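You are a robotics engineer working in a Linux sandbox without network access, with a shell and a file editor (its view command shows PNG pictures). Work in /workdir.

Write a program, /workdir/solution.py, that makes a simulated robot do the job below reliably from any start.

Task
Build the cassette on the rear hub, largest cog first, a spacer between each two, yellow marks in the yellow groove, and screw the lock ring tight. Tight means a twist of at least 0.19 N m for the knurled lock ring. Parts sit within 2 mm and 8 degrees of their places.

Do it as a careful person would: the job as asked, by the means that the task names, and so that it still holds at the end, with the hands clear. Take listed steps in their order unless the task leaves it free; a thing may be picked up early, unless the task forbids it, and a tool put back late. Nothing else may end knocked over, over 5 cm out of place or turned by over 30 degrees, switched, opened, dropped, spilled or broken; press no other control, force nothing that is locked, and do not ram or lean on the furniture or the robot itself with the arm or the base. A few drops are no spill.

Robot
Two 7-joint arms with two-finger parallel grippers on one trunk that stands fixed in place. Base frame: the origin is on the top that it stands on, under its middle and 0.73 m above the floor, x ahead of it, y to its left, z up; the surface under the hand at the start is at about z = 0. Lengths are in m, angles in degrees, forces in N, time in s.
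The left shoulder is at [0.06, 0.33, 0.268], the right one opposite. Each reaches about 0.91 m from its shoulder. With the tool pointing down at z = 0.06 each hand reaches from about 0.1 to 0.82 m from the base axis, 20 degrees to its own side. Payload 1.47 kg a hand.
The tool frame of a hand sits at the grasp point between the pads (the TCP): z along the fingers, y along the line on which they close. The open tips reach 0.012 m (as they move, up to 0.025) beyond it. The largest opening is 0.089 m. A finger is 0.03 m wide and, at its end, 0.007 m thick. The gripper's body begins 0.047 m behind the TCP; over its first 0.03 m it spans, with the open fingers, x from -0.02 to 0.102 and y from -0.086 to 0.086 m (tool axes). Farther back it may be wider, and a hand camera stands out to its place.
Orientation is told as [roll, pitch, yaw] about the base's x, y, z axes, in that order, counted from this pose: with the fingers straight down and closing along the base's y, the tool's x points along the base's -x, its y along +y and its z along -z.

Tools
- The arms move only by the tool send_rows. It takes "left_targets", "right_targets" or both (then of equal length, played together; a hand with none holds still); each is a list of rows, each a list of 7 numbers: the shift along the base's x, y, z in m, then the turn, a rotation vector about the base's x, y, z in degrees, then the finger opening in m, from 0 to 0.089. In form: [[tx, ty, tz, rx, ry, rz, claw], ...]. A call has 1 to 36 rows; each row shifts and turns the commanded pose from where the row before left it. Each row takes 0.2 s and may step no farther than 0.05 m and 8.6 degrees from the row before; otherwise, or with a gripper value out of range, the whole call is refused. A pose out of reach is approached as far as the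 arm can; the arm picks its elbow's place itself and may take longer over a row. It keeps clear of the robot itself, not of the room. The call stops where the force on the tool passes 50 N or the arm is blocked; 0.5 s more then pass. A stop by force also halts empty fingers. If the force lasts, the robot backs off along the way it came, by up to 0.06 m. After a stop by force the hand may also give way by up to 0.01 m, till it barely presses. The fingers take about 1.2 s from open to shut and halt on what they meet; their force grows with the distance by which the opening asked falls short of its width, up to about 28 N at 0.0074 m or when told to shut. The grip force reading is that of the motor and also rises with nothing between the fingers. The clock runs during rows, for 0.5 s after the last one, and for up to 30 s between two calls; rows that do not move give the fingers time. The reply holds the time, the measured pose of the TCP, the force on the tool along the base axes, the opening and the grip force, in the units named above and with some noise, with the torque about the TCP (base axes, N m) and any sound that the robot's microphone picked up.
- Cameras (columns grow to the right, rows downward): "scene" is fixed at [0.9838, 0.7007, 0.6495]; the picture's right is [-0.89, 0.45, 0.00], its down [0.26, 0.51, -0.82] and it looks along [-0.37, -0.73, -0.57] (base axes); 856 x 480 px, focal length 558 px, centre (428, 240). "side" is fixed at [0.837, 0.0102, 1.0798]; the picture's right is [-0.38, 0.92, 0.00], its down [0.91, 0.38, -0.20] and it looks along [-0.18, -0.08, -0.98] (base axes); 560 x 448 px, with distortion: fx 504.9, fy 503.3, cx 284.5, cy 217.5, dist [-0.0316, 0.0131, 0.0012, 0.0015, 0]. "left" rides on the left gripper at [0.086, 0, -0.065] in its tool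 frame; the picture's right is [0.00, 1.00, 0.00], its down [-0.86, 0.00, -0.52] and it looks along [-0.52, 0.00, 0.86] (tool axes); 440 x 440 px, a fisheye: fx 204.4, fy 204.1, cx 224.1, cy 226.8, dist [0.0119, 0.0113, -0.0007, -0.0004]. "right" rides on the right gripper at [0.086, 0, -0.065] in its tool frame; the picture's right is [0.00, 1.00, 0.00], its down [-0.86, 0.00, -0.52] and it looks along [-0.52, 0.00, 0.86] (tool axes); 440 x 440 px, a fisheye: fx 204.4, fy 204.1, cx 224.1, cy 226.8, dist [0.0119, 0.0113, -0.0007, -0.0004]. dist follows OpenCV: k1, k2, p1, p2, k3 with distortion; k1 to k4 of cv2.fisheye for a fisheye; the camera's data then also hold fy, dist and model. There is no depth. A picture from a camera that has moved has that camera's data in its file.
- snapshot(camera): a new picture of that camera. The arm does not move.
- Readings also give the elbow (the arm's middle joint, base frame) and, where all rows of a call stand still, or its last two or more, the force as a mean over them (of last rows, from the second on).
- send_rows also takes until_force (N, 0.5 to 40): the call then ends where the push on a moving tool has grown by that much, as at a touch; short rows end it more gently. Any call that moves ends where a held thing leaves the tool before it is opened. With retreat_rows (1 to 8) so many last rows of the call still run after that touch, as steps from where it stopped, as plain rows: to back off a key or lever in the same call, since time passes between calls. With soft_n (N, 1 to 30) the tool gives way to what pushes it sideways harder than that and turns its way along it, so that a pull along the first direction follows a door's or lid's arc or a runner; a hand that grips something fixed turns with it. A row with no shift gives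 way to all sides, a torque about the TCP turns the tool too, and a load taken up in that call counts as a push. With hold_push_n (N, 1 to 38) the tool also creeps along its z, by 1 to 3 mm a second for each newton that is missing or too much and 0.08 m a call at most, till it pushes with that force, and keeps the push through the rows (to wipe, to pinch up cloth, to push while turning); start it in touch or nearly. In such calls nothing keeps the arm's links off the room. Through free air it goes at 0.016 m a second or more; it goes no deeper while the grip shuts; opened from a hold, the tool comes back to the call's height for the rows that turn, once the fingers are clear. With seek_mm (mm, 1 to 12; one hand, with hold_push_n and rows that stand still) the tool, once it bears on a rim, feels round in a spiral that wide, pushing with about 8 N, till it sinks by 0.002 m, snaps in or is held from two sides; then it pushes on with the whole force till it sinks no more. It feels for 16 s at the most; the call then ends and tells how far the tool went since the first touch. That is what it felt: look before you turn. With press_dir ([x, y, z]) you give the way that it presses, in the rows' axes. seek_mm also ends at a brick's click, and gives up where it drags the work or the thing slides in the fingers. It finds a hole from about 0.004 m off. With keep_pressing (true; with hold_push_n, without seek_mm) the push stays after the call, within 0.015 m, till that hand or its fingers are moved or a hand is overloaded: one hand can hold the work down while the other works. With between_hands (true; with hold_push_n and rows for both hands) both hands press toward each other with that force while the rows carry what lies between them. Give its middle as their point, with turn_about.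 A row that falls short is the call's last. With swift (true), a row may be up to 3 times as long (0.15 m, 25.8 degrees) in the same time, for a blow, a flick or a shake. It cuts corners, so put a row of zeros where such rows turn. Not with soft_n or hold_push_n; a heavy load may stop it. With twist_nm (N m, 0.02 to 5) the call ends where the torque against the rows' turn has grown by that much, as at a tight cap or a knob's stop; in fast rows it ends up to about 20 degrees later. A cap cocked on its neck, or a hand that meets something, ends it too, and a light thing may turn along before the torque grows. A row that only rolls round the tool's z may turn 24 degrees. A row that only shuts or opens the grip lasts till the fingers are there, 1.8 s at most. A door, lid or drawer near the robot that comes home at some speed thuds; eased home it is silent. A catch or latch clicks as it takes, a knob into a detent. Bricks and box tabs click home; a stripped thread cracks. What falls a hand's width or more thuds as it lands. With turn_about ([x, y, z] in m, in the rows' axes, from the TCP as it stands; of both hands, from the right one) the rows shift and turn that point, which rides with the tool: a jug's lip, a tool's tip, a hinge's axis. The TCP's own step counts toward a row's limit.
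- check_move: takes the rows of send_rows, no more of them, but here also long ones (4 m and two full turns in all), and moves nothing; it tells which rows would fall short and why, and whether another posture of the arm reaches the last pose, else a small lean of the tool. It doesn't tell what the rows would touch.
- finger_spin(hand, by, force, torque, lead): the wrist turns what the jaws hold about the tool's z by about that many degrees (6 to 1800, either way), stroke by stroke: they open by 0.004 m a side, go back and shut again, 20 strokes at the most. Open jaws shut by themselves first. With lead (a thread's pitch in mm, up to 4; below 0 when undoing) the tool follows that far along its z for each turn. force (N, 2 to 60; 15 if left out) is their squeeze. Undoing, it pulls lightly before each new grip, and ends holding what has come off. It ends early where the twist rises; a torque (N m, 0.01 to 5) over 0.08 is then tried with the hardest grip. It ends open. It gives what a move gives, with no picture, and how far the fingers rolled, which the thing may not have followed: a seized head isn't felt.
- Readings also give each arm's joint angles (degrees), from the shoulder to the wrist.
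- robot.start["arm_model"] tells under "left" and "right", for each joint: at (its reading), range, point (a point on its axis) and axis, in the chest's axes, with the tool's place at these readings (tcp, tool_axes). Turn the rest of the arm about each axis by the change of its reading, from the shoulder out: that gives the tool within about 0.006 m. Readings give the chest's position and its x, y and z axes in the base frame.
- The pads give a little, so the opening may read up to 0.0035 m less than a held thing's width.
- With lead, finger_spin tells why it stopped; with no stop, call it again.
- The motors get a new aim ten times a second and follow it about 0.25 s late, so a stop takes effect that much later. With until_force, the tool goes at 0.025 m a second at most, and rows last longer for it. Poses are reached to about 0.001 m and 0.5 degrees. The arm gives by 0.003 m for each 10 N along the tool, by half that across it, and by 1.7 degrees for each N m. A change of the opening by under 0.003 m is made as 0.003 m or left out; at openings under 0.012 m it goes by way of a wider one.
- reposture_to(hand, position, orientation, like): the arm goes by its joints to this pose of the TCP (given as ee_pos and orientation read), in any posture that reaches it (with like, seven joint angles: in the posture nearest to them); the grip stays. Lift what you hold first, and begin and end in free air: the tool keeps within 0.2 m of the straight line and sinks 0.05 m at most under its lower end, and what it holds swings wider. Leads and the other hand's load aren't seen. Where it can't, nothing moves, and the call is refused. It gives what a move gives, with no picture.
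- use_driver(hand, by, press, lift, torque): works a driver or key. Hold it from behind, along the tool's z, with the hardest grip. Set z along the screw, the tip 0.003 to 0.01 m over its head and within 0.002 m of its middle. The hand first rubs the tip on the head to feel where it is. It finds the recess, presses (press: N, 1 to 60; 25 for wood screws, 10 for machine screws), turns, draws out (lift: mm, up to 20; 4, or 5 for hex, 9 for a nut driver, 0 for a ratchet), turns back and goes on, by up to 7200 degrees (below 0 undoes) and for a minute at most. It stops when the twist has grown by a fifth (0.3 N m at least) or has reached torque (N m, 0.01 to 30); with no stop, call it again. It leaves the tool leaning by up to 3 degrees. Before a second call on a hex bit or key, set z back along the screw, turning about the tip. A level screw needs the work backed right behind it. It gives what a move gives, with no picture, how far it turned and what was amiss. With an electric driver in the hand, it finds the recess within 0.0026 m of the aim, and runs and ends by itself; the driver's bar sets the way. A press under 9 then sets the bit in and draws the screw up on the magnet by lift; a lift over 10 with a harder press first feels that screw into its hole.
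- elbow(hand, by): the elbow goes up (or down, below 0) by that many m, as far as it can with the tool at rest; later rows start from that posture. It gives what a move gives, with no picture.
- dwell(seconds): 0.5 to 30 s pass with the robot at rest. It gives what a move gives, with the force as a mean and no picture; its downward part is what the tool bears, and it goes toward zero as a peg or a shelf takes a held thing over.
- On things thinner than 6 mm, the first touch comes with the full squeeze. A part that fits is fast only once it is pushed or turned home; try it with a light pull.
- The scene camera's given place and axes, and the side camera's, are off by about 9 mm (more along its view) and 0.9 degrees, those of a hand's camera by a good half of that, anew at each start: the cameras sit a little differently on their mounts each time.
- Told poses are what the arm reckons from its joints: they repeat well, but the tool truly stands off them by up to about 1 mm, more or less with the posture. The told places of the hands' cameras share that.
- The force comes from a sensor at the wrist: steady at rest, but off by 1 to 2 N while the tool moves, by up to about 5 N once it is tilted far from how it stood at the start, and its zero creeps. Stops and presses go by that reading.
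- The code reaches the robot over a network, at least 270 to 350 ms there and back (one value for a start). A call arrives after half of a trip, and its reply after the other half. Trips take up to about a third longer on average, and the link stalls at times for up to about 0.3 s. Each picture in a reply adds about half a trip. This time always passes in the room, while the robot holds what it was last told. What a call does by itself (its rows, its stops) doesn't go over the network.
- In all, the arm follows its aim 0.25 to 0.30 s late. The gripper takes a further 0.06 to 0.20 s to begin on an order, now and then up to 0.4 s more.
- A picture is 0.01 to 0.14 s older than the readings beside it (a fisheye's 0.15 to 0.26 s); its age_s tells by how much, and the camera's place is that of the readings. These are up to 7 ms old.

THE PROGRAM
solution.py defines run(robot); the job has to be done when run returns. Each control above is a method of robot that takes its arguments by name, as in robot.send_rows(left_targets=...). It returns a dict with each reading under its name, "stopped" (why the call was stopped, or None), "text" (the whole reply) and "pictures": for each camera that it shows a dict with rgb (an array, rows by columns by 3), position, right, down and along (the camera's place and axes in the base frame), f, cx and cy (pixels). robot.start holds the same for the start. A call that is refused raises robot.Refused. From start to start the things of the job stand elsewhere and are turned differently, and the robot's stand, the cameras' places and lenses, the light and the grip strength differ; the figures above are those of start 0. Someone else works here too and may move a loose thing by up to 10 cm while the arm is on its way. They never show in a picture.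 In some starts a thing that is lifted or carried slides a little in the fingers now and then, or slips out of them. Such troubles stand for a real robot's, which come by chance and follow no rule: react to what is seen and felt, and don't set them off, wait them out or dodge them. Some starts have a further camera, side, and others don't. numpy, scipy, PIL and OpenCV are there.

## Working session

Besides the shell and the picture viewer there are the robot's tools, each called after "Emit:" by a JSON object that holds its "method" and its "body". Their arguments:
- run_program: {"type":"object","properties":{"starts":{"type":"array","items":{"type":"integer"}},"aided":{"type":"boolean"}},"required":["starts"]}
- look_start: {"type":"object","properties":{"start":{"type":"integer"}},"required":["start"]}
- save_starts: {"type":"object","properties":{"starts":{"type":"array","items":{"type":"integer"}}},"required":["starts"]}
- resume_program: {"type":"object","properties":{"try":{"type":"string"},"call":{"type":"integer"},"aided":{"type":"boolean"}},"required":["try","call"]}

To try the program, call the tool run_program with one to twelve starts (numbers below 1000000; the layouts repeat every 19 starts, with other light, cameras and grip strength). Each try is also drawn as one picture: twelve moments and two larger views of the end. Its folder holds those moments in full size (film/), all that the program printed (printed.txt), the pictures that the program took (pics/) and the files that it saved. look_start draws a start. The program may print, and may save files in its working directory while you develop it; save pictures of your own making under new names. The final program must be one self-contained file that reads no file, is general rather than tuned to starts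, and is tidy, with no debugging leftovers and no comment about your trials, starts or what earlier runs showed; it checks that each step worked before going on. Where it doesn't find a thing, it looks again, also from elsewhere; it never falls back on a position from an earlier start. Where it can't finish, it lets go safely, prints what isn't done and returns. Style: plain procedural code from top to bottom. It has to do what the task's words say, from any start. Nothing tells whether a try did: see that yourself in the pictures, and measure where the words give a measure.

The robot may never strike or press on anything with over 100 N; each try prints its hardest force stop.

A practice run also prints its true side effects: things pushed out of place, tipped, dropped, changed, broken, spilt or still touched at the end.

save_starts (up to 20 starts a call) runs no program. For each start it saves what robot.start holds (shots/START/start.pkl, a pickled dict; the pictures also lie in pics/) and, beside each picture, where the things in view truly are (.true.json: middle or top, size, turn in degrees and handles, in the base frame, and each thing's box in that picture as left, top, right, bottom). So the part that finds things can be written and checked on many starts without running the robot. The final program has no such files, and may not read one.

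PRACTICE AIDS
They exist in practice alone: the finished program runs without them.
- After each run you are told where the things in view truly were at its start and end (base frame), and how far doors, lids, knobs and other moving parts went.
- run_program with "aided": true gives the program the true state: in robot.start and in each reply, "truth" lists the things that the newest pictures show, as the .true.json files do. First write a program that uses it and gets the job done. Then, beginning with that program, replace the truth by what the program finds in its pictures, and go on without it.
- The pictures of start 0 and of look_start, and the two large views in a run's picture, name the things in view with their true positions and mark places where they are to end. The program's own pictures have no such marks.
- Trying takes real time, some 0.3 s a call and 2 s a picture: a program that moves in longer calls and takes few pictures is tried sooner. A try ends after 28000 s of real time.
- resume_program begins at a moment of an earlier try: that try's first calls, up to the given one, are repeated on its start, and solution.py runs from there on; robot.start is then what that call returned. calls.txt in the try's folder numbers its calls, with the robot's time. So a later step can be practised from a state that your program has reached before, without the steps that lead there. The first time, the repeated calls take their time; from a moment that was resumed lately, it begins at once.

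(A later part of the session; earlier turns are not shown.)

```bash
cd /workdir && wc -l src/m.py && sed -n 1,420p src/m.py
```

```text
1394 src/m.py
"""Build a cassette on a rear hub and screw its lock ring tight.

Everything is located with the two hand cameras, by fitting outlines of the parts to the pictures. The large cogs stand in a
rack: the right hand takes each by its faces and passes it to the left one, which slides it level onto the hub. The small
cogs, the spacers and the lock ring lie flat and are taken from above by their rims.

Lengths are in m and angles in degrees. A place is (origin, axes), with the axes as columns in the base frame; a cog's x axis
runs through its yellow mark. A grasp is the place of the tool in the frame of the part that it holds. A RuntimeError is a
mishap after which the step is tried again; a LookupError ends the job.
"""
from itertools import product

import cv2
import numpy as np
from numpy.lib.stride_tricks import sliding_window_view
from scipy.optimize import linear_sum_assignment
from scipy.spatial.transform import Rotation

UP = np.array([0.0, 0.0, 1.0])
LEVEL = np.eye(3)

# The robot.
SIDE = {"left": 1, "right": -1}
OTHER = {"left": "right", "right": "left"}
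TOOL_DOWN = np.diag([-1.0, 1.0, -1.0])
POSTURE = [-20, 8, 15, 100, 0, 73, 0]  # joint angles with the elbow up and the wrist in the middle of its range
ARM_LENGTH = 0.637  # the farthest that the wrist gets from the shoulder
CAMERA_OUT = 0.086  # from the TCP to the hand camera, along the tool's x
OPENINGS = [0, 0.02, 0.04, 0.05, 0.06, 0.07, 0.089]
FINGER_REACH = [0.0247, 0.0253, 0.0243, 0.0232, 0.0213, 0.0188, 0.0125]  # of the tips beyond the TCP, at those openings
WIDEST_RIM = 0.08

# The parts; cogs are named by their number of teeth.
UPRIGHT = (28, 24, 21, 18, 16)
FLAT = (14, 13, 12)
SPACERS = tuple(f"spacer {k}" for k in range(1, 8))
ORDER = [part for pair in zip(UPRIGHT + FLAT, (*SPACERS, "lock ring")) for part in pair]
TOOTH = np.array([[0, 1.6], [0.07, 1.4], [0.2, -1.0], [0.3, -2.65], [0.4, -3.65], [0.5, -3.9]])  # share of a pitch, height in mm
SLOT_PITCH = 0.052

# Heights above the top.
TRAY_TOP, PEG_REST, HUB_SHOULDER, HUB_TOP = 0.009, 0.021, 0.0922, 0.128
SEAT = {part: HUB_SHOULDER + 0.0047 * (k // 2) + 0.0018 * (k % 2) for k, part in enumerate(ORDER[:-1])} | {"lock ring": HUB_TOP}
RING_GRIP = 0.1555
TRAVEL = 0.18

# What marks an edge: any contrast, or a tint on its inner side.
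ANY, BLUE, YELLOW, DARK, BRIGHT, RED = range(6)
TINTS = np.array([[0, 0, 0], [-1, 0, 1], [0.6, 0.4, -1], [-0.4, -0.4, -0.4], [0.4, 0.4, 0.4], [1, -0.7, -0.3]], np.float32)

rig = {}  # the robot, its last reading and all that is known of the scene


# ---------------------------------------------------------------- Geometry

def heading(angle):
    return np.array([np.cos(np.radians(angle)), np.sin(np.radians(angle)), 0.0])


def azimuth(direction):
    return float(np.degrees(np.arctan2(direction[1], direction[0])))


def turn(vector):
    return Rotation.from_rotvec(vector, degrees=True).as_matrix()


def wrap(angle, period=360.0):
    return (angle + period / 2) % period - period / 2


def at_height(position, z):
    return np.r_[position[:2], z]


def tilt(axes):
    return float(np.degrees(np.arccos(min(1.0, abs(axes[2, 2])))))


def frame(x, z):
    return np.column_stack([x, np.cross(z, x), z])


def facing(axes, direction):
    """The axes of a flat part, turned over about their x if need be so that their z points this way."""
    return axes if axes[:, 2] @ direction >= 0 else axes * [1, -1, -1]


def leanings(limit, step):
    """Axes that lean to all sides by up to the limit, about a step apart."""
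    return [turn(angle * heading(side)) for angle in np.arange(0, limit + 1, step)
            for side in np.linspace(0, 360, max(1, round(360 * np.sin(np.radians(angle)) / step)), endpoint=False)]


def patch(origin, axes, half_x, half_y, step=0.003):
    """Points that cover a rectangle."""
    x, y = np.meshgrid(*(np.linspace(-half, half, int(2 * half / step) + 2) for half in (half_x, half_y)))
    return origin + x.reshape(-1, 1) * axes[:, 0] + y.reshape(-1, 1) * axes[:, 1]


def disc(origin, radius):
    points = patch(origin, LEVEL, radius, radius)
    return points[np.linalg.norm(points - origin, axis=1) <= radius]


def behind_cylinder(eye, points, centre, radius, low, high):
    """Which points an upright cylinder hides from the eye."""
    ray = eye - points
    climb = np.where(np.abs(ray[:, 2]) < 1e-6, 1e-6, ray[:, 2])
    limits = np.clip(np.sort([(low - points[:, 2]) / climb, (high - points[:, 2]) / climb], axis=0), 0, 1)
    offset = points[:, :2] - centre[:2]
    nearest = np.clip(-(offset * ray[:, :2]).sum(axis=1) / ((ray[:, :2] ** 2).sum(axis=1) + 1e-12), *limits)
    return (limits[1] > limits[0]) & (np.linalg.norm(offset + nearest[:, None] * ray[:, :2], axis=1) < radius)


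def best_of(scored):
    return max(scored, key=lambda item: item[0])


# ---------------------------------------------------------------- Shapes

def circle(radius, centre=(0, 0)):
    angle = np.linspace(0, 2 * np.pi, 180, endpoint=False)
    return np.c_[np.cos(angle), np.sin(angle)] * radius + centre


def box(x0, x1, half):
    return np.array([[x0, -half], [x1, -half], [x1, half], [x0, half]])


def outline(corners, z, kind, depth, step):
    """Edge points along a polygon, one a row: position, outward normal, depth of the wall below, kind of edge."""
    closed = np.vstack([corners, corners[:1]])
    along = np.r_[0, np.cumsum(np.linalg.norm(np.diff(closed, axis=0), axis=1))]
    count = int(along[-1] / step)
    at = (np.arange(count) + 0.5) * along[-1] / count
    before, here, after = (np.column_stack([np.interp((at + shift) % along[-1], along, column) for column in closed.T])
                           for shift in (-step / 2, 0, step / 2))
    chord = after - before
    length = np.linalg.norm(chord, axis=1)
    ones = np.ones(count)
    rows = np.c_[here, z * ones, chord[:, 1] / length, -chord[:, 0] / length, 0 * ones, depth * ones, kind * ones]
    return rows[length > 0.95 * step]


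def tip_radius(teeth):
    return 0.00635 / np.sin(np.pi / teeth) + 0.002


def cog_shape(teeth):
    """Teeth, splined bore, yellow mark and, on the larger cogs, a ring of holes."""
    tip = tip_radius(teeth)
    angle = np.arange(0, 360, 0.25)
    rays = np.c_[np.cos(np.radians(angle)), np.sin(np.radians(angle))]
    rim = tip - 0.002 + 0.001 * np.interp(np.abs(wrap(angle * teeth / 360, 1)), *TOOTH.T)
    bore = np.where((np.abs(wrap(angle, 40)) < 7.5) | (np.abs(wrap(angle)) < 11.5), 0.0166, 0.0178)
    edges = [outline(rays * rim[:, None], 0.001, ANY, 0.002, 0.0012),
             outline((rays * bore[:, None])[::-1], 0.001, ANY, 0.002, 0.0008),
             outline(box(0.0165, min(0.027, tip - 0.0063), 0.0026), 0.001, YELLOW, 0, 0.0006)]
    hole = min(0.0059, (tip - 0.0322) / 2)
    if hole > 0.002:
        edges += [outline(circle(hole, heading(20 + 40 * k)[:2] * (tip - 0.0088 - hole))[::-1], 0.001, ANY, 0.002, 0.0015)
                  for k in range(9)]
    return np.vstack(edges)


PLATE = outline(box(-0.065, 0.065, 0.065), 0.010, BLUE, 0, 0.005)
HUB_END = np.vstack([outline(circle(0.00605), 0.1353, BRIGHT, 0, 0.001), outline(box(0.0088, 0.015, 0.00275), 0.1278, YELLOW, 0, 0.001)])
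HUB = np.vstack([PLATE, outline(circle(0.028), 0.0857, ANY, 0.002, 0.002), HUB_END])
RACK = np.vstack([outline(box(x - 0.0055, x + 0.0055, 0.038), 0.02, YELLOW, 0.012, 0.003) for x in SLOT_PITCH * np.arange(-2, 3)])
PEG_IN_BORE = np.vstack([outline(circle(0.0172), 0.001, ANY, 0, 0.002), outline(circle(0.0145), 0.001, YELLOW, 0, 0.002)])
SPACER_RIM = outline(circle(0.0208), 0.0015, DARK, 0.003, 0.0015)
SPACER = np.vstack([SPACER_RIM, outline(circle(0.0178)[::-1], 0.0015, DARK, 0.003, 0.0015)])
RING = np.vstack([outline(circle(0.0197), 0.004, RED, 0.008, 0.0015), outline(circle(0.0055)[::-1], 0.004, RED, 0, 0.0008)])
COGS = {teeth: cog_shape(teeth) for teeth in UPRIGHT + FLAT}
SHAPES = {**COGS, **dict.fromkeys(SPACERS, SPACER), "lock ring": RING}
RADIUS = {part: float(np.linalg.norm(shape[:, :2], axis=1).max()) for part, shape in SHAPES.items()}
THICKNESS = {part: 2 * float(shape[0, 2]) for part, shape in SHAPES.items()}


def name_of(part):
    return f"{part}-tooth cog" if part in COGS else part


# ---------------------------------------------------------------- Pictures

def make_view(picture):
    return {"image": cv2.GaussianBlur(picture["rgb"].astype(np.float32), (0, 0), 0.6),
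            "position": np.array(picture["position"], float),
            "axes": Rotation.from_matrix([picture["right"], picture["down"], picture["along"]]).as_matrix(),
            "focal": np.array([picture["f"], picture["fy"]]),
            "centre": np.array([picture["cx"], picture["cy"]]),
            "dist": np.array(picture["dist"], float)}


def mounted(view, mount):
    """The view, corrected for the shift and turn of its camera on the mount."""
    return dict(view, position=view["position"] + mount[:3] @ view["axes"], axes=turn(mount[3:6]) @ view["axes"])


def project(view, points):
    local = (points - view["position"]) @ view["axes"].T
    radius = np.hypot(local[..., 0], local[..., 1]) + 1e-12
    angle = np.arctan2(radius, local[..., 2])
    bent = angle * np.polyval([*view["dist"][3::-1], 1.0], angle ** 2)
    return view["centre"] + view["focal"] * local[..., :2] * (bent / radius)[..., None]


def in_picture(view, pixels):
    size = np.array(view["image"].shape[1::-1])
    return (np.linalg.norm(pixels - view["centre"], axis=-1) < 232) & ((pixels > 3) & (pixels < size - 4)).all(axis=-1)


def sample(view, pixels):
    pixels = pixels.astype(np.float32)
    return cv2.remap(view["image"], pixels[..., 0], pixels[..., 1], cv2.INTER_CUBIC, borderMode=cv2.BORDER_REPLICATE)


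def rectify(view, origin, axes, half, grain):
    """The picture laid onto a plane, and which of its cells are in sight."""
    ticks = np.arange(-half, half + 1) * grain
    pixels = project(view, origin + ticks[None, :, None] * axes[:, 0] + ticks[:, None, None] * axes[:, 1])
    return sample(view, pixels), in_picture(view, pixels)


def edge_field(image, seen, kind):
    """The direction of the edges of one kind; for edges without a sign its angle is doubled."""
    dx, dy = (cv2.Sobel(image, cv2.CV_32F, *order, scale=1 / 8) * seen[..., None] for order in ((1, 0), (0, 1)))
    if kind == ANY:
        field = np.dstack([(dx * dx - dy * dy).sum(axis=2), 2 * (dx * dy).sum(axis=2)])
        field /= (dx * dx + dy * dy).sum(axis=2, keepdims=True) + 12
    else:
        field = -np.dstack([dx @ TINTS[kind], dy @ TINTS[kind]])
        field /= np.sqrt((field ** 2).sum(axis=2, keepdims=True) + 60)
    return cv2.GaussianBlur(field, (0, 0), 0.7)


def search(views, shape, origin, axes, reach, angles=(0,), grain=0.0007, count=1):
    """Slide and spin a shape within its plane; give the best (score, origin, axes) at distinct spots."""
    size, span = int(np.linalg.norm(shape[:, :2], axis=1).max() / grain) + 2, int(reach / grain)
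    kinds = np.unique(shape[:, 7]).astype(int)
    planes = [rectify(view, origin + shape[:, 2].mean() * axes[:, 2], axes, size + span, grain) for view in views]
    field = np.mean([np.dstack([edge_field(*plane, kind) for kind in kinds]) for plane in planes], axis=0)
    windows = sliding_window_view(np.ascontiguousarray(field.transpose(2, 0, 1)), (2 * span + 1,) * 2, axis=(1, 2))
    layer = 2 * np.searchsorted(kinds, shape[:, 7])
    best, best_angle = np.full(windows.shape[3:], -1.0), np.zeros(windows.shape[3:])
    for angle in angles:
        spin = np.exp(1j * np.radians(angle))
        cell, normal = shape[:, :2] @ [1, 1j] * spin / grain + size * (1 + 1j), shape[:, 3:5] @ [1, 1j] * spin
        normal = np.where(shape[:, 7] == ANY, normal ** 2, 2 * normal).astype(np.complex64)
        row, column = np.rint(cell.imag).astype(int), np.rint(cell.real).astype(int)
        scores = np.tensordot(normal.real, windows[layer, row, column], 1) + np.tensordot(normal.imag, windows[layer + 1, row, column], 1)
        scores /= np.abs(normal).sum()
        best_angle[scores > best] = angle
        best = np.maximum(best, scores)
    found = []
    for _ in range(count):
        _, score, _, peak = cv2.minMaxLoc(best)
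        found.append((score, origin + axes[:, :2] @ (np.array(peak) - span) * grain, axes @ turn(best_angle[peak[::-1]] * UP)))
        cv2.circle(best, peak, size, -1, -1)
    return found


def find_edges(view, shape, origin, axes, reach, hidden):
    """For each visible edge point: its place on the shape, the picture's edge within reach pixels, its normal and its weight."""
    normals = shape[:, 3:6] @ axes.T
    wall_seen = ((view["position"] - origin - shape[:, :3] @ axes.T) * normals).sum(axis=1) > 0
    local = shape[:, :3] - (shape[:, 6] * wall_seen)[:, None] * UP
    local[:, 2] *= np.sign((view["position"] - origin) @ axes[:, 2])
    points = origin + local @ axes.T
    pixels = project(view, points)
    tangent = project(view, points + 1e-4 * np.cross(axes[:, 2], normals)) - pixels
    across = tangent[:, ::-1] * [1, -1] / np.linalg.norm(tangent, axis=1)[:, None]
    across *= np.sign(((project(view, points + 1e-4 * normals) - pixels) * across).sum(axis=1))[:, None]
    keep = in_picture(view, pixels)
    if hidden is not None:
        keep &= ~hidden(view["position"], points)
    local, pixels, across, kind = local[keep], pixels[keep], across[keep], shape[keep, 7].astype(int)
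    if not keep.any():
        return local, pixels, across, np.zeros(0)
    offsets = np.arange(-reach - 1, reach + 1.01, 0.5)
    profile = sample(view, pixels[:, None] + offsets[:, None] * across[:, None])
    slope = profile[:, :-2] - profile[:, 2:]
    slope = np.where((kind == ANY)[:, None], np.linalg.norm(slope, axis=2) * 0.7, np.einsum("ntc,nc->nt", slope, TINTS[kind]))
    inner = slope[:, 1:-1]
    peaks = np.where((inner >= slope[:, :-2]) & (inner > slope[:, 2:]), inner, 0)
    best = np.argmax(peaks * np.exp(-0.5 * (offsets[2:-2] / reach) ** 2), axis=1)
    index = np.arange(len(best))
    low, top, high = slope[index, best], slope[index, best + 1], slope[index, best + 2]
    shift = offsets[best + 2] + 0.25 * np.clip((high - low) / np.maximum(2 * top - low - high, 1e-6), -1, 1)
    return local, pixels + shift[:, None] * across, across, np.clip((peaks[index, best] - 2) / 8, 0, 1)


def misses(sightings, edges):
    return np.concatenate([((project(view, origin + local @ axes.T) - found) * across).sum(axis=1)
                           for (view, _, origin, axes), (local, found, across, _) in zip(sightings, edges)])


def fit_edges(scene, guess, spread, reaches, hidden):
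    """Robust least squares for x, where scene(x) lists (view, shape, origin, axes); give x and the share of edges that agree."""
    guess, spread = np.array(guess, float), np.array(spread, float)
    x = guess.copy()
    for reach in reaches:
        edges = [find_edges(*sighting, reach, hidden) for sighting in scene(x)]
        weight = np.concatenate([edge[3] for edge in edges])
        miss = misses(scene(x), edges)
        slopes = np.array([(misses(scene(x + step), edges) - miss) / 0.01 for step in np.diag(0.01 * spread)]).T
        change = np.zeros(len(x))
        for scale in np.geomspace(reach, max(0.3, reach / 5), 8):
            trust = weight / (1 + ((miss + slopes @ change) / scale) ** 2) ** 2
            change = -np.linalg.solve(slopes.T @ (trust[:, None] * slopes) + np.eye(len(x)),
                                      slopes.T @ (trust * miss) + (x - guess) / spread)
        x += change * spread
    return x, float((weight * (np.abs(miss + slopes @ change) < 0.6)).sum() / max(len(miss), 30))


def refine(views, shape, origin, axes, spread, reaches=(2.5, 1.5, 1.5), hidden=None):
    """Fit a shape's place; spread says how far it may shift along and turn about its own axes. Give (quality, origin, axes)."""
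    def scene(x):
        return [(view, shape, origin + axes @ x[:3], axes @ turn(x[3:])) for view in views]
    x, quality = fit_edges(scene, np.zeros(6), spread, reaches, hidden)
    return (quality, *scene(x)[0][2:])


def match(views, part, origin, axes, reach, spin, depth, lean):
    """Find a part near where it is expected."""
    if part not in COGS:
        spin = 0
    _, origin, axes = search(views, SHAPES[part], origin, axes, reach, np.arange(-spin, spin + 0.1, 1.5), max(0.0007, reach / 14))[0]
    return refine(views, SHAPES[part], origin, axes, [0.002, 0.002, depth, lean, lean, 3 if spin else 0.001])


def yellow_marks(views, centre, reach, count):
    """The points in space on which small yellow spots of all views agree best."""
    grain, heights = 0.001, np.arange(0, 0.135, 0.003)
    half = int(reach / grain)
    layers = []
    for z in heights:
        spots = []
        for image, seen in (rectify(view, at_height(centre, z), LEVEL, half, grain) for view in views):
            tint = (image[..., :2].min(axis=2) - image[..., 2]) / (image[..., 0] + 30)
            spots.append(seen * (cv2.GaussianBlur(tint, (0, 0), 1.5) - 0.7 * cv2.GaussianBlur(tint, (0, 0), 5)))
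        layers.append(np.min(spots, axis=0))
    layers = np.array(layers)
    best, marks = layers.max(axis=0), []
    for _ in range(count):
        column, row = cv2.minMaxLoc(best)[3]
        marks.append(at_height(centre + grain * np.array([column - half, row - half, 0]), heights[layers[:, row, column].argmax()]))
        cv2.circle(best, (column, row), 12, -1, -1)
    return marks


def round_spots(views, part, centre, reach, count):
    """The likeliest middles of a spacer or the lock ring, at any height."""
    found = [item for z in np.arange(0.002, 0.145, 0.004)
             for item in search(views, SHAPES[part], at_height(centre, z), LEVEL, reach, grain=0.0012, count=count)]
    spots = []
    for _, origin, _ in sorted(found, key=lambda item: -item[0]):
        if all(np.linalg.norm((origin - spot)[:2]) > 0.015 for spot in spots):
            spots.append(origin)
    return spots[:count]


def landmark(part):
    """The point by which a lost part is spotted: a cog's yellow mark, else the middle."""
    return np.array([min(0.0217, RADIUS[part] / 2 + 0.005) if part in COGS else 0, 0, 0])


def place_around(views, part, seed):
    """The best place, at any lean, of a part that has its landmark near the seed."""
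    shape, grain, cog = SHAPES[part].copy(), max(0.0008, RADIUS[part] / 35), part in COGS
    shape[:, :3] -= landmark(part)
    spins, depths, reach = (range(0, 360, 3), (0,), 0.004) if cog else ((0,), (-0.008, -0.004, 0, 0.004, 0.008), 0.008)
    found = [search(views, shape, seed + depth * UP, axes, reach, spins, grain)[0]
             for axes, depth in product(leanings(90 if cog else 60, 10), depths)]
    spins, spread = range(-4, 5, 2) if cog else (0,), [0.002, 0.002, 0.003, 4, 4, 3 if cog else 0.001]
    fits = []
    for _, origin, axes in sorted(found, key=lambda item: -item[0])[:4]:
        _, origin, axes = best_of(search(views, shape, origin + depth * axes[:, 2], axes @ lean, 0.003, spins, grain)[0]
                                  for lean, depth in product(leanings(8, 4), (-0.003, 0, 0.003)))
        fits.append(refine(views, SHAPES[part], origin - axes @ landmark(part), axes, spread, (3, 2, 1.5, 1.5)))
    return best_of(fits)


def fit_hub(views, centre, slack, loaded):
    """Fit the hub and the camera's mount together. Give the worst view's quality, the mount, the middle and the groove's azimuth."""
    _, centre, axes = search(views[:1], PLATE, centre, LEVEL, 0.04, range(0, 90, 3), 0.002)[0]
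    groove = max((azimuth(axes[:, 0]) + quarter for quarter in (0, 90, 180, 270)),
                 key=lambda angle: search(views[:1], HUB_END, centre, turn(angle * UP), 0.015)[0][0])

    def hidden(eye, points):
        offset, z = points[:, :2] - centre[:2], points[:, 2]
        near_side = ((eye - points)[:, :2] * offset).sum(axis=1) > 0.02 * np.linalg.norm(offset, axis=1)
        return np.where(z > 0.132, near_side, behind_cylinder(eye, points, centre, 0.0075, 0.12, 0.136)
                        | (z < 0.1) & behind_cylinder(eye, points, centre, 0.021, 0.07, 0.13)
                        | (z < 0.05) & behind_cylinder(eye, points, centre, 0.031, 0.01, 0.09)
                        | (z < 0.09) & loaded & behind_cylinder(eye, points, centre, 0.06, 0.092, 0.1))

    def scene(x):
        return [(mounted(view, x), HUB, np.r_[x[6:8], 0], turn(x[8] * UP)) for view in views]
    spread = np.r_[slack * np.array([0.005, 0.005, 0.01, 0.6, 0.6, 0.6]), 0.01, 0.01, 3]
    x, _ = fit_edges(scene, np.r_[np.zeros(6), centre[:2], groove], spread, (20, 14, 8, 4, 2, 1.5, 1.5), hidden)
    worst = min(refine([view], *rest, [0.0005, 0.0005, 1e-5, 0.001, 0.001, 0.1], (1.5,), hidden)[0] for view, *rest in scene(x))
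    return worst, x[:6], np.r_[x[6:8], 0], float(wrap(x[8]))


# ---------------------------------------------------------------- Arms

def downward(camera_side, pitch=0):
    """Tool axes that point down, with the camera toward an azimuth and raised by the pitch."""
    return turn(-pitch * heading(camera_side + 90)) @ frame(heading(camera_side), -UP)


def inward(hand):
    return -90 * SIDE[hand]


def finger_reach(opening):
    return float(np.interp(opening, OPENINGS, FINGER_REACH))
```

```bash
cd /workdir && sed -n 420,800p src/m.py
```

```text
def shoulder(hand):
    return np.array([0.06, 0.33 * SIDE[hand], 0.268])


def bearing(hand, position):
    return azimuth(position - shoulder(hand))


def stretch(hand, position, pointing=-UP):
    """How far the wrist has to be from the shoulder."""
    span = position - 0.247 * pointing - shoulder(hand)
    along = span @ pointing
    return np.hypot(along, np.linalg.norm(span - along * pointing) - 0.076)


def nearer_hand(position):
    return min(SIDE, key=lambda hand: stretch(hand, position))


def swing_and_twist(tool):
    """A tool's lean from straight down as a rotation vector, then the azimuth of its camera without that lean."""
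    hinge = np.cross(-UP, tool[:, 2])
    sine = np.linalg.norm(hinge)
    swing = hinge / max(sine, 1e-9) * np.degrees(np.arctan2(sine, -tool[2, 2]))
    return np.r_[swing, azimuth(turn(-swing) @ tool[:, 0])]


def can_reach(hand, position, tool):
    wrist = wrap(swing_and_twist(tool)[3] - bearing(hand, position))
    return stretch(hand, position, tool[:, 2]) < ARM_LENGTH and abs(wrist) < 145


def within_reach(hand, position, pointing=-UP):
    for _ in range(60):
        if stretch(hand, position, pointing) > ARM_LENGTH:
            position = position - 0.005 * heading(bearing(hand, position - 0.247 * pointing))
    return position


def reading(hand, name):
    return np.array(rig["reading"][f"{hand}_{name}"])


def pose(hand):
    turned = Rotation.from_euler("xyz", reading(hand, "orientation"), degrees=True).as_matrix()
    return reading(hand, "ee_pos") + rig["offset"][hand], turned @ TOOL_DOWN


def holding(hand):
    return rig["opening"][hand] == 0 and reading(hand, "gripper_width") > 0.0008 and reading(hand, "finger_force") > 5


def send(hand, steps, **options):
    """Play steps (shift and turn) at the hand's present opening; give the reason for a stop, if any."""
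    for first in range(0, len(steps), 36):
        rows = [[*map(float, step), rig["opening"][hand]] for step in steps[first:first + 36]]
        rig["reading"] = rig["robot"].send_rows(**{hand + "_targets": rows}, **options)
        if rig["reading"]["stopped"]:
            break
    return rig["reading"]["stopped"]


def path(hand, position, tool, stride):
    """Steps along a straight line, turning the way round that keeps the last joint within its range."""
    here, now = pose(hand)
    start, end = swing_and_twist(now), swing_and_twist(tool)
    wrist = reading(hand, "joint angles")[6]
    twist = wrap(end[3] - start[3])
    if abs(twist) > 20:
        sweep = wrap(bearing(hand, position) - bearing(hand, here))
        twist = sweep + SIDE[hand] * (wrap(wrist + SIDE[hand] * (twist - sweep)) - wrist)
    end[3] = start[3] + twist
    angle = np.linalg.norm(end[:3] - start[:3]) + abs(twist)
    count = int(max(1, np.ceil(np.linalg.norm(position - here) / stride), np.ceil(angle / 8.4)))
    tools = [turn(between[:3]) @ downward(between[3]) for between in np.linspace(start, end, count + 1)]
    return [np.r_[(position - here) / count, Rotation.from_matrix(b @ a.T).as_rotvec(degrees=True)] for a, b in zip(tools, tools[1:])]


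def move(hand, position, tool, stride, **options):
    """Move toward a pose and check that what was held is still there; give the reason for a stop, if any."""
    start = pose(hand)[0]
    stopped = send(hand, path(hand, position, tool, stride), **options)
    slipping = "left the tool" in (stopped or "")
    if rig["opening"][hand] == 0 and (slipping or not holding(hand)):
        note("SLIP?", stopped, reading(hand, "gripper_width"), reading(hand, "finger_force"), pose(hand)[0])
        send(hand, [np.zeros(6)] * 4)
        if not holding(hand):
            rig["let go at"] = (start + pose(hand)[0]) / 2
            raise RuntimeError(f"the part slipped out of the {hand} hand")
    return None if slipping else stopped


def go(hand, position, tool, stride=0.045):
    """Move through free air and check that the pose is reached."""
    for _ in range(2):
        stopped = move(hand, position, tool, stride)
        if stopped:
            raise RuntimeError(f"the {hand} arm was stopped ({stopped})")
        here, now = pose(hand)
        if np.linalg.norm(here - position) < 0.004 and Rotation.from_matrix(now @ tool.T).magnitude() < 0.03:
            return
        note("go miss", hand, (here - position) * 1e3, np.degrees(Rotation.from_matrix(now @ tool.T).magnitude()), position, stretch(hand, position, tool[:, 2]))
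    if np.linalg.norm(here - position) > 0.015:
        raise RuntimeError(f"the {hand} arm does not reach {position.round(2)}")


def feel(hand, position, tool, force, stride=0.004):
    """Move slowly toward a pose; the result is true where a touch ended the move."""
    return move(hand, position, tool, stride, until_force=force)


def grip(hand, opening):
    rig["opening"][hand] = float(opening)
    send(hand, [np.zeros(6)])
    return float(reading(hand, "gripper_width"))


def let_go(hand, clearance):
    grip(hand, min(float(reading(hand, "gripper_width")) + clearance, 0.089))


def settle(hand, position):
    """Go by the joints into the working posture."""
    rig["reading"] = rig["robot"].reposture_to(hand=hand, position=list(position), orientation=[0, 0, 180], like=POSTURE)


def wrist_flipped(hand):
    return reading(hand, "joint angles")[5] < 0


def rise(hand, z):
    position, tool = pose(hand)
    if position[2] < z - 0.005:
        for _ in range(2):
            stopped = move(hand, within_reach(hand, at_height(position, z), tool[:, 2]), tool, 0.045)
            if stopped:
                raise RuntimeError(f"the {hand} arm was stopped ({stopped})")
            if pose(hand)[0][2] > z - 0.005:
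                return
        note("rise short", pose(hand)[0], z)
        if pose(hand)[0][2] < z - 0.02:
            settle(hand, within_reach(hand, at_height(pose(hand)[0], z + 0.05)))


def withdraw(hand):
    position, tool = pose(hand)
    if position[2] < TRAVEL or tool[2, 2] > -0.9:
        feel(hand, position - 0.05 * tool[:, 2], tool, 20)
    rise(hand, TRAVEL)


def park(hand):
    position = np.array([0.56, 0.40 * SIDE[hand], 0.28])
    if np.linalg.norm(pose(hand)[0] - position) > 0.01:
        rise(hand, 0.26 if wrist_flipped(hand) else 0.22)
        if not wrist_flipped(hand):
            go(hand, position, downward(0))
        if np.abs(reading(hand, "joint angles") - POSTURE).max() > 25:
            settle(hand, position)


def hover(hand, position, tool):
    """Travel above everything on the top, with the other arm out of the way."""
    park(OTHER[hand])
    if wrist_flipped(hand) and not holding(hand):
        park(hand)
    rise(hand, TRAVEL)
    go(hand, within_reach(hand, position, tool[:, 2]), tool)


def look(hand):
    view = make_view(rig["robot"].snapshot(camera=hand)["pictures"][hand])
    view["position"] += rig["offset"][hand]
    return mounted(view, rig["mount"][hand])


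def look_from(hand, position, camera_side):
    hover(hand, np.array(position), downward(camera_side))
    return look(hand)


def placed(grasp, origin, axes):
    """The tool's pose for the part to be at this place."""
    return origin + axes @ grasp[0], axes @ grasp[1]


def held(hand, origin, axes):
    """The grasp that the hand has on a part at this place."""
    position, tool = pose(hand)
    return axes.T @ (position - origin), axes.T @ tool


def carried(hand, grasp):
    """The place of the part that the hand holds."""
    position, tool = pose(hand)
    axes = tool @ grasp[1].T
    return position - axes @ grasp[0], axes


# ---------------------------------------------------------------- Finding the hub and the parts

def seat_axes():
    """The axes of a cog that has its mark in the hub's groove."""
    return turn(rig["groove"] * UP)


def over_hub(point, margin):
    return np.linalg.norm((point - rig["hub"])[:2]) < margin


def survey_hub(hand, slack):
    """Find the hub from afar and measure it from four sides; slack says how freely the camera's mount is fitted with it."""
    for y in (0.25, 0.05, 0.25, 0.05, 0.25):
        first = look_from(hand, [0.58, y * SIDE[hand], 0.28], 0)
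        _, centre, _ = search([first], PLATE, np.array([0.55, 0.05, 0]), LEVEL, 0.3, range(0, 90, 6), 0.003)[0]
        views = [look_from(hand, np.maximum(centre + offset, [0.35, -1, 0]), side)
                 for offset, side in (([-0.07, 0, 0.24], 0), (TRAVEL * UP, 0), (TRAVEL * UP, 90), (TRAVEL * UP, -90))]
        quality, mount, centre, groove = fit_hub(views + [first], centre, slack, bool(rig["fitted"]))
        note("hub survey", hand, quality, mount * [1e3, 1e3, 1e3, 1, 1, 1], centre * 1e3, groove)
        if quality > 0.25:
            return mount, centre, groove
    raise RuntimeError("the hub is not found")


def calibrate():
    """Measure both cameras' mounts, and the offset between the arms, on the hub."""
    for _ in range(3):
        left_mount, rig["hub"], rig["groove"] = survey_hub("left", 1)
        right_mount, centre, groove = survey_hub("right", 1)
        if over_hub(centre, 0.006) and abs(wrap(groove - rig["groove"])) < 2:
            rig["mount"] = {"left": left_mount, "right": right_mount}
            rig["offset"]["right"] = rig["hub"] - centre
            return
    raise RuntimeError("the two hands do not agree on where the hub is")


def refind_hub(hand):
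    _, rig["hub"], rig["groove"] = survey_hub(hand, 0.001)


def see_hub(view):
    """Where this view shows the hub, or None if it is no longer in its place."""
    _, centre, axes = search([view], HUB_END, rig["hub"], seat_axes(), 0.003, grain=0.0005)[0]
    quality, centre, _ = refine([view], HUB_END, centre, axes, [0.001, 0.001, 1e-5, 0.001, 0.001, 0.01])
    note("hub", quality, (centre - rig["hub"]) * 1e3)
    return centre if quality > 0.5 else None


def look_at_hub(hand, tool):
    """A view from straight above the hub, and where the hub is in it; a hub that has moved is surveyed anew."""
    for again in (False, True):
        if again:
            refind_hub(OTHER[hand] if holding(hand) else hand)
        hover(hand, at_height(rig["hub"] - CAMERA_OUT * heading(azimuth(tool[:, 0])), TRAVEL), tool)
        view = look(hand)
        hub = see_hub(view)
        if hub is not None:
            return view, hub
    return view, rig["hub"]


def slanted_views(hand):
    """Two views of the hub's side, a quarter turn apart."""
    first = inward(hand) + 45 * SIDE[hand] * (rig["mishaps"] % 2)
    return [look_from(hand, at_height(rig["hub"] - 0.02 * heading(side), TRAVEL), side) for side in (first, first + 90 * SIDE[hand])]


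def scan(hand, station, locate, enough):
    """Look from a station, then from beside it, until all that locate(view) lists scores enough; give the best list."""
    lists = []
    for shift in ([0, 0, 0], [-0.05, 0.08, 0], [0, -0.08, 0.03]):
        found = locate(look_from(hand, np.add(station, shift), 0))
        lists.append((min(score for score, _, _ in found), found))
        note("scan", hand, lists[-1][0])
        if lists[-1][0] > enough:
            break
    return best_of(lists)[1]


def survey_rack():
    """Find the rack, then which large cog stands in which slot and how it is turned."""
    def locate_rack(view):
        return search([view], RACK, np.array([0.55, -0.25, 0]), LEVEL, 0.2, range(-60, 60, 4), 0.0025)
    _, centre, axes = scan("right", [0.58, -0.25, 0.28], locate_rack, 0.24)[0]
    views = [look_from("right", np.maximum(centre + axes @ [along, -0.04, TRAVEL], [0.42, -1, 0]), azimuth(axes[:, 1]))
             for along in (0.11, 0, -0.11)]
    _, centre, axes = search(views[1:2], RACK, centre, axes, 0.025, range(-6, 7, 2), 0.0015)[0]

    def behind_cogs(eye, points):
        along = (points - centre) @ axes[:, 0]
        eye_along = (eye - centre) @ axes[:, 0] - along + wrap(along, SLOT_PITCH)
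        return (wrap(along, SLOT_PITCH) * eye_along < 0) & (np.abs(eye_along) > 0.012)
    _, centre, axes = refine(views, RACK, centre, axes, [0.003, 0.003, 0.0001, 0.01, 0.01, 2], (4, 3, 2, 1.5), behind_cogs)
    face = frame(axes[:, 1], axes[:, 0])
    slots = [centre + SLOT_PITCH * k * axes[:, 0] for k in range(-3, 4)]
    slanted = [[view for view in views if abs((view["position"] - slot) @ axes[:, 0]) > 0.06] or views for slot in slots]
    found = [[search(seen, COGS[teeth], at_height(slot, tip_radius(teeth) + 0.0075), face, 0.005, range(0, 360, 2), 0.001)[0]
              for teeth in UPRIGHT] for slot, seen in zip(slots, slanted)]
    for slot, size in zip(*linear_sum_assignment([[-score for score, _, _ in row] for row in found])):
        teeth, (_, *place) = UPRIGHT[size], found[slot][size]
        rig["places"][teeth] = refine(slanted[slot], COGS[teeth], *place, [0.002, 0.002, 0.002, 0.5, 1, 3])[1:]
        rig["fixtures"].append(patch(at_height(slots[slot], 0.02), axes, 0.0055, 0.038))


def locate_small_cogs(view):
    pegs = search([view], PEG_IN_BORE, np.array([0.55, -0.2, PEG_REST + 0.001]), LEVEL, 0.22, grain=0.0015, count=6)
    found = [[search([view], COGS[teeth], peg, LEVEL, 0.004, range(0, 360, 4), 0.001)[0] for _, peg, _ in pegs] for teeth in FLAT]
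    return [found[size][peg] for size, peg in zip(*linear_sum_assignment([[-score for score, _, _ in row] for row in found]))]


def locate_spacers_and_ring(view):
    spacers = search([view], SPACER, np.array([0.55, 0.28, PEG_REST + 0.0015]), LEVEL, 0.25, grain=0.0015, count=len(SPACERS))
    ring = search([view], RING, np.array([0.55, 0.28, TRAY_TOP + 0.004]), LEVEL, 0.25, grain=0.0015)
    return sorted(spacers, key=lambda item: item[1][1]) + ring


def survey_trays():
    """Find the parts that lie flat, and with them the pegs that they rest on."""
    found = scan("right", [0.5, -0.13, 0.2], locate_small_cogs, 0.33) + scan("left", [0.58, 0.25, 0.28], locate_spacers_and_ring, 0.4)
    for part, (_, origin, axes) in zip((*FLAT, *SPACERS, "lock ring"), found):
        rig["places"][part], rig["homes"][part] = (origin, axes), origin
    for peg in map(rig["homes"].get, FLAT + SPACERS):
        rig["fixtures"] += [disc(at_height(peg, PEG_REST + 0.003), 0.014), disc(at_height(peg, PEG_REST), 0.016)]
    # The spacers rest on crosses that run diagonally to their rows.
    pegs = np.array([rig["homes"][part][:2] @ [1, 1j] for part in SPACERS])
    steps = (pegs[:, None] - pegs).ravel()
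    rows = np.degrees(np.angle((steps[np.abs(steps) < 0.09] ** 4).sum())) / 4
    for part, arm in product(SPACERS, (45, 135)):
        rig["fixtures"].append(patch(at_height(rig["homes"][part], PEG_REST), turn((rows + arm) * UP), 0.024, 0.001))


def inspect(spot):
    """Two views of a spot, from either side of it where the arm reaches that far."""
    hand = "left" if spot[1] > rig["hub"][1] - 0.03 else "right"
    middle = np.array([max(spot[0], 0.46), spot[1] + 0.05 * SIDE[hand], TRAVEL])
    rig["opening"][hand] = 0.07
    beyond = stretch(hand, middle + [0.05, 0, 0]) < ARM_LENGTH
    return [look_from(hand, middle + [along, 0, 0], inward(hand)) for along in ((-0.08, 0.08) if beyond else (-0.13, -0.05))]


def belongs_to_another(part, point):
    return any(np.linalg.norm(origin + axes @ landmark(other) - point) < 0.012
               for other, (origin, axes) in rig["places"].items() if other != part)


def recognise(views, part, spot):
    """The place of a part that lies anyhow near a spot, or None; it is taken to face the way that it did before."""
    seeds = yellow_marks(views, spot, 0.09, 8) if part in COGS else round_spots(views, part, spot, 0.08, 6)
    rivals = [teeth for teeth in COGS if part in COGS and teeth != part]
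    for seed in [seed for seed in seeds if not belongs_to_another(part, seed)][:4]:
        quality, origin, axes = place_around(views, part, seed)
        note("  seed", part, seed * 1e3, quality, origin * 1e3, tilt(axes))
        in_stack = over_hub(origin, 0.004) and origin[2] < SEAT[part] - 0.002
        if quality > (0.36 if part in COGS else 0.5) and not in_stack and not belongs_to_another(part, origin + axes @ landmark(part)):
            if all(match(views, teeth, origin, axes, 0.002, 3, 0.003, 3)[0] < quality for teeth in rivals):
                return origin, facing(axes, rig["places"][part][1][:, 2])
    return None


def spacer_hung_on_hub(part):
    """The place of a spacer that hangs askew on the end of the hub, or None."""
    hand = nearer_hand(rig["hub"])
    rig["opening"][hand] = 0.07
    views = slanted_views(hand)
    view, hub = look_at_hub(hand, downward(bearing(hand, rig["hub"])))
    views.append(view)

    def in_line_with_hub(eye, points):
        return behind_cylinder(eye, points + 0.5 * (points - eye), hub, 0.0185, SEAT[part], HUB_TOP + 0.001)
    found = []
    for axes, z in product(leanings(70, 10), (HUB_TOP + 0.002, HUB_TOP - 0.002)):
        sag = 0.012 * axes[:, 2] * [1, 1, 0]
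        found += search(views, SPACER_RIM, at_height(hub + sag, z - np.linalg.norm(sag)), axes, 0.008)
    quality, *place = best_of(refine(views, SPACER, origin, axes, [0.002, 0.002, 0.002, 5, 5, 0.001], (3, 2, 1.5, 1.5), in_line_with_hub)
                              for _, origin, axes in sorted(found, key=lambda item: -item[0])[:12])
    note("hung", quality, (place[0] - hub) * 1e3, tilt(place[1]))
    return place if quality > 0.4 else None
```

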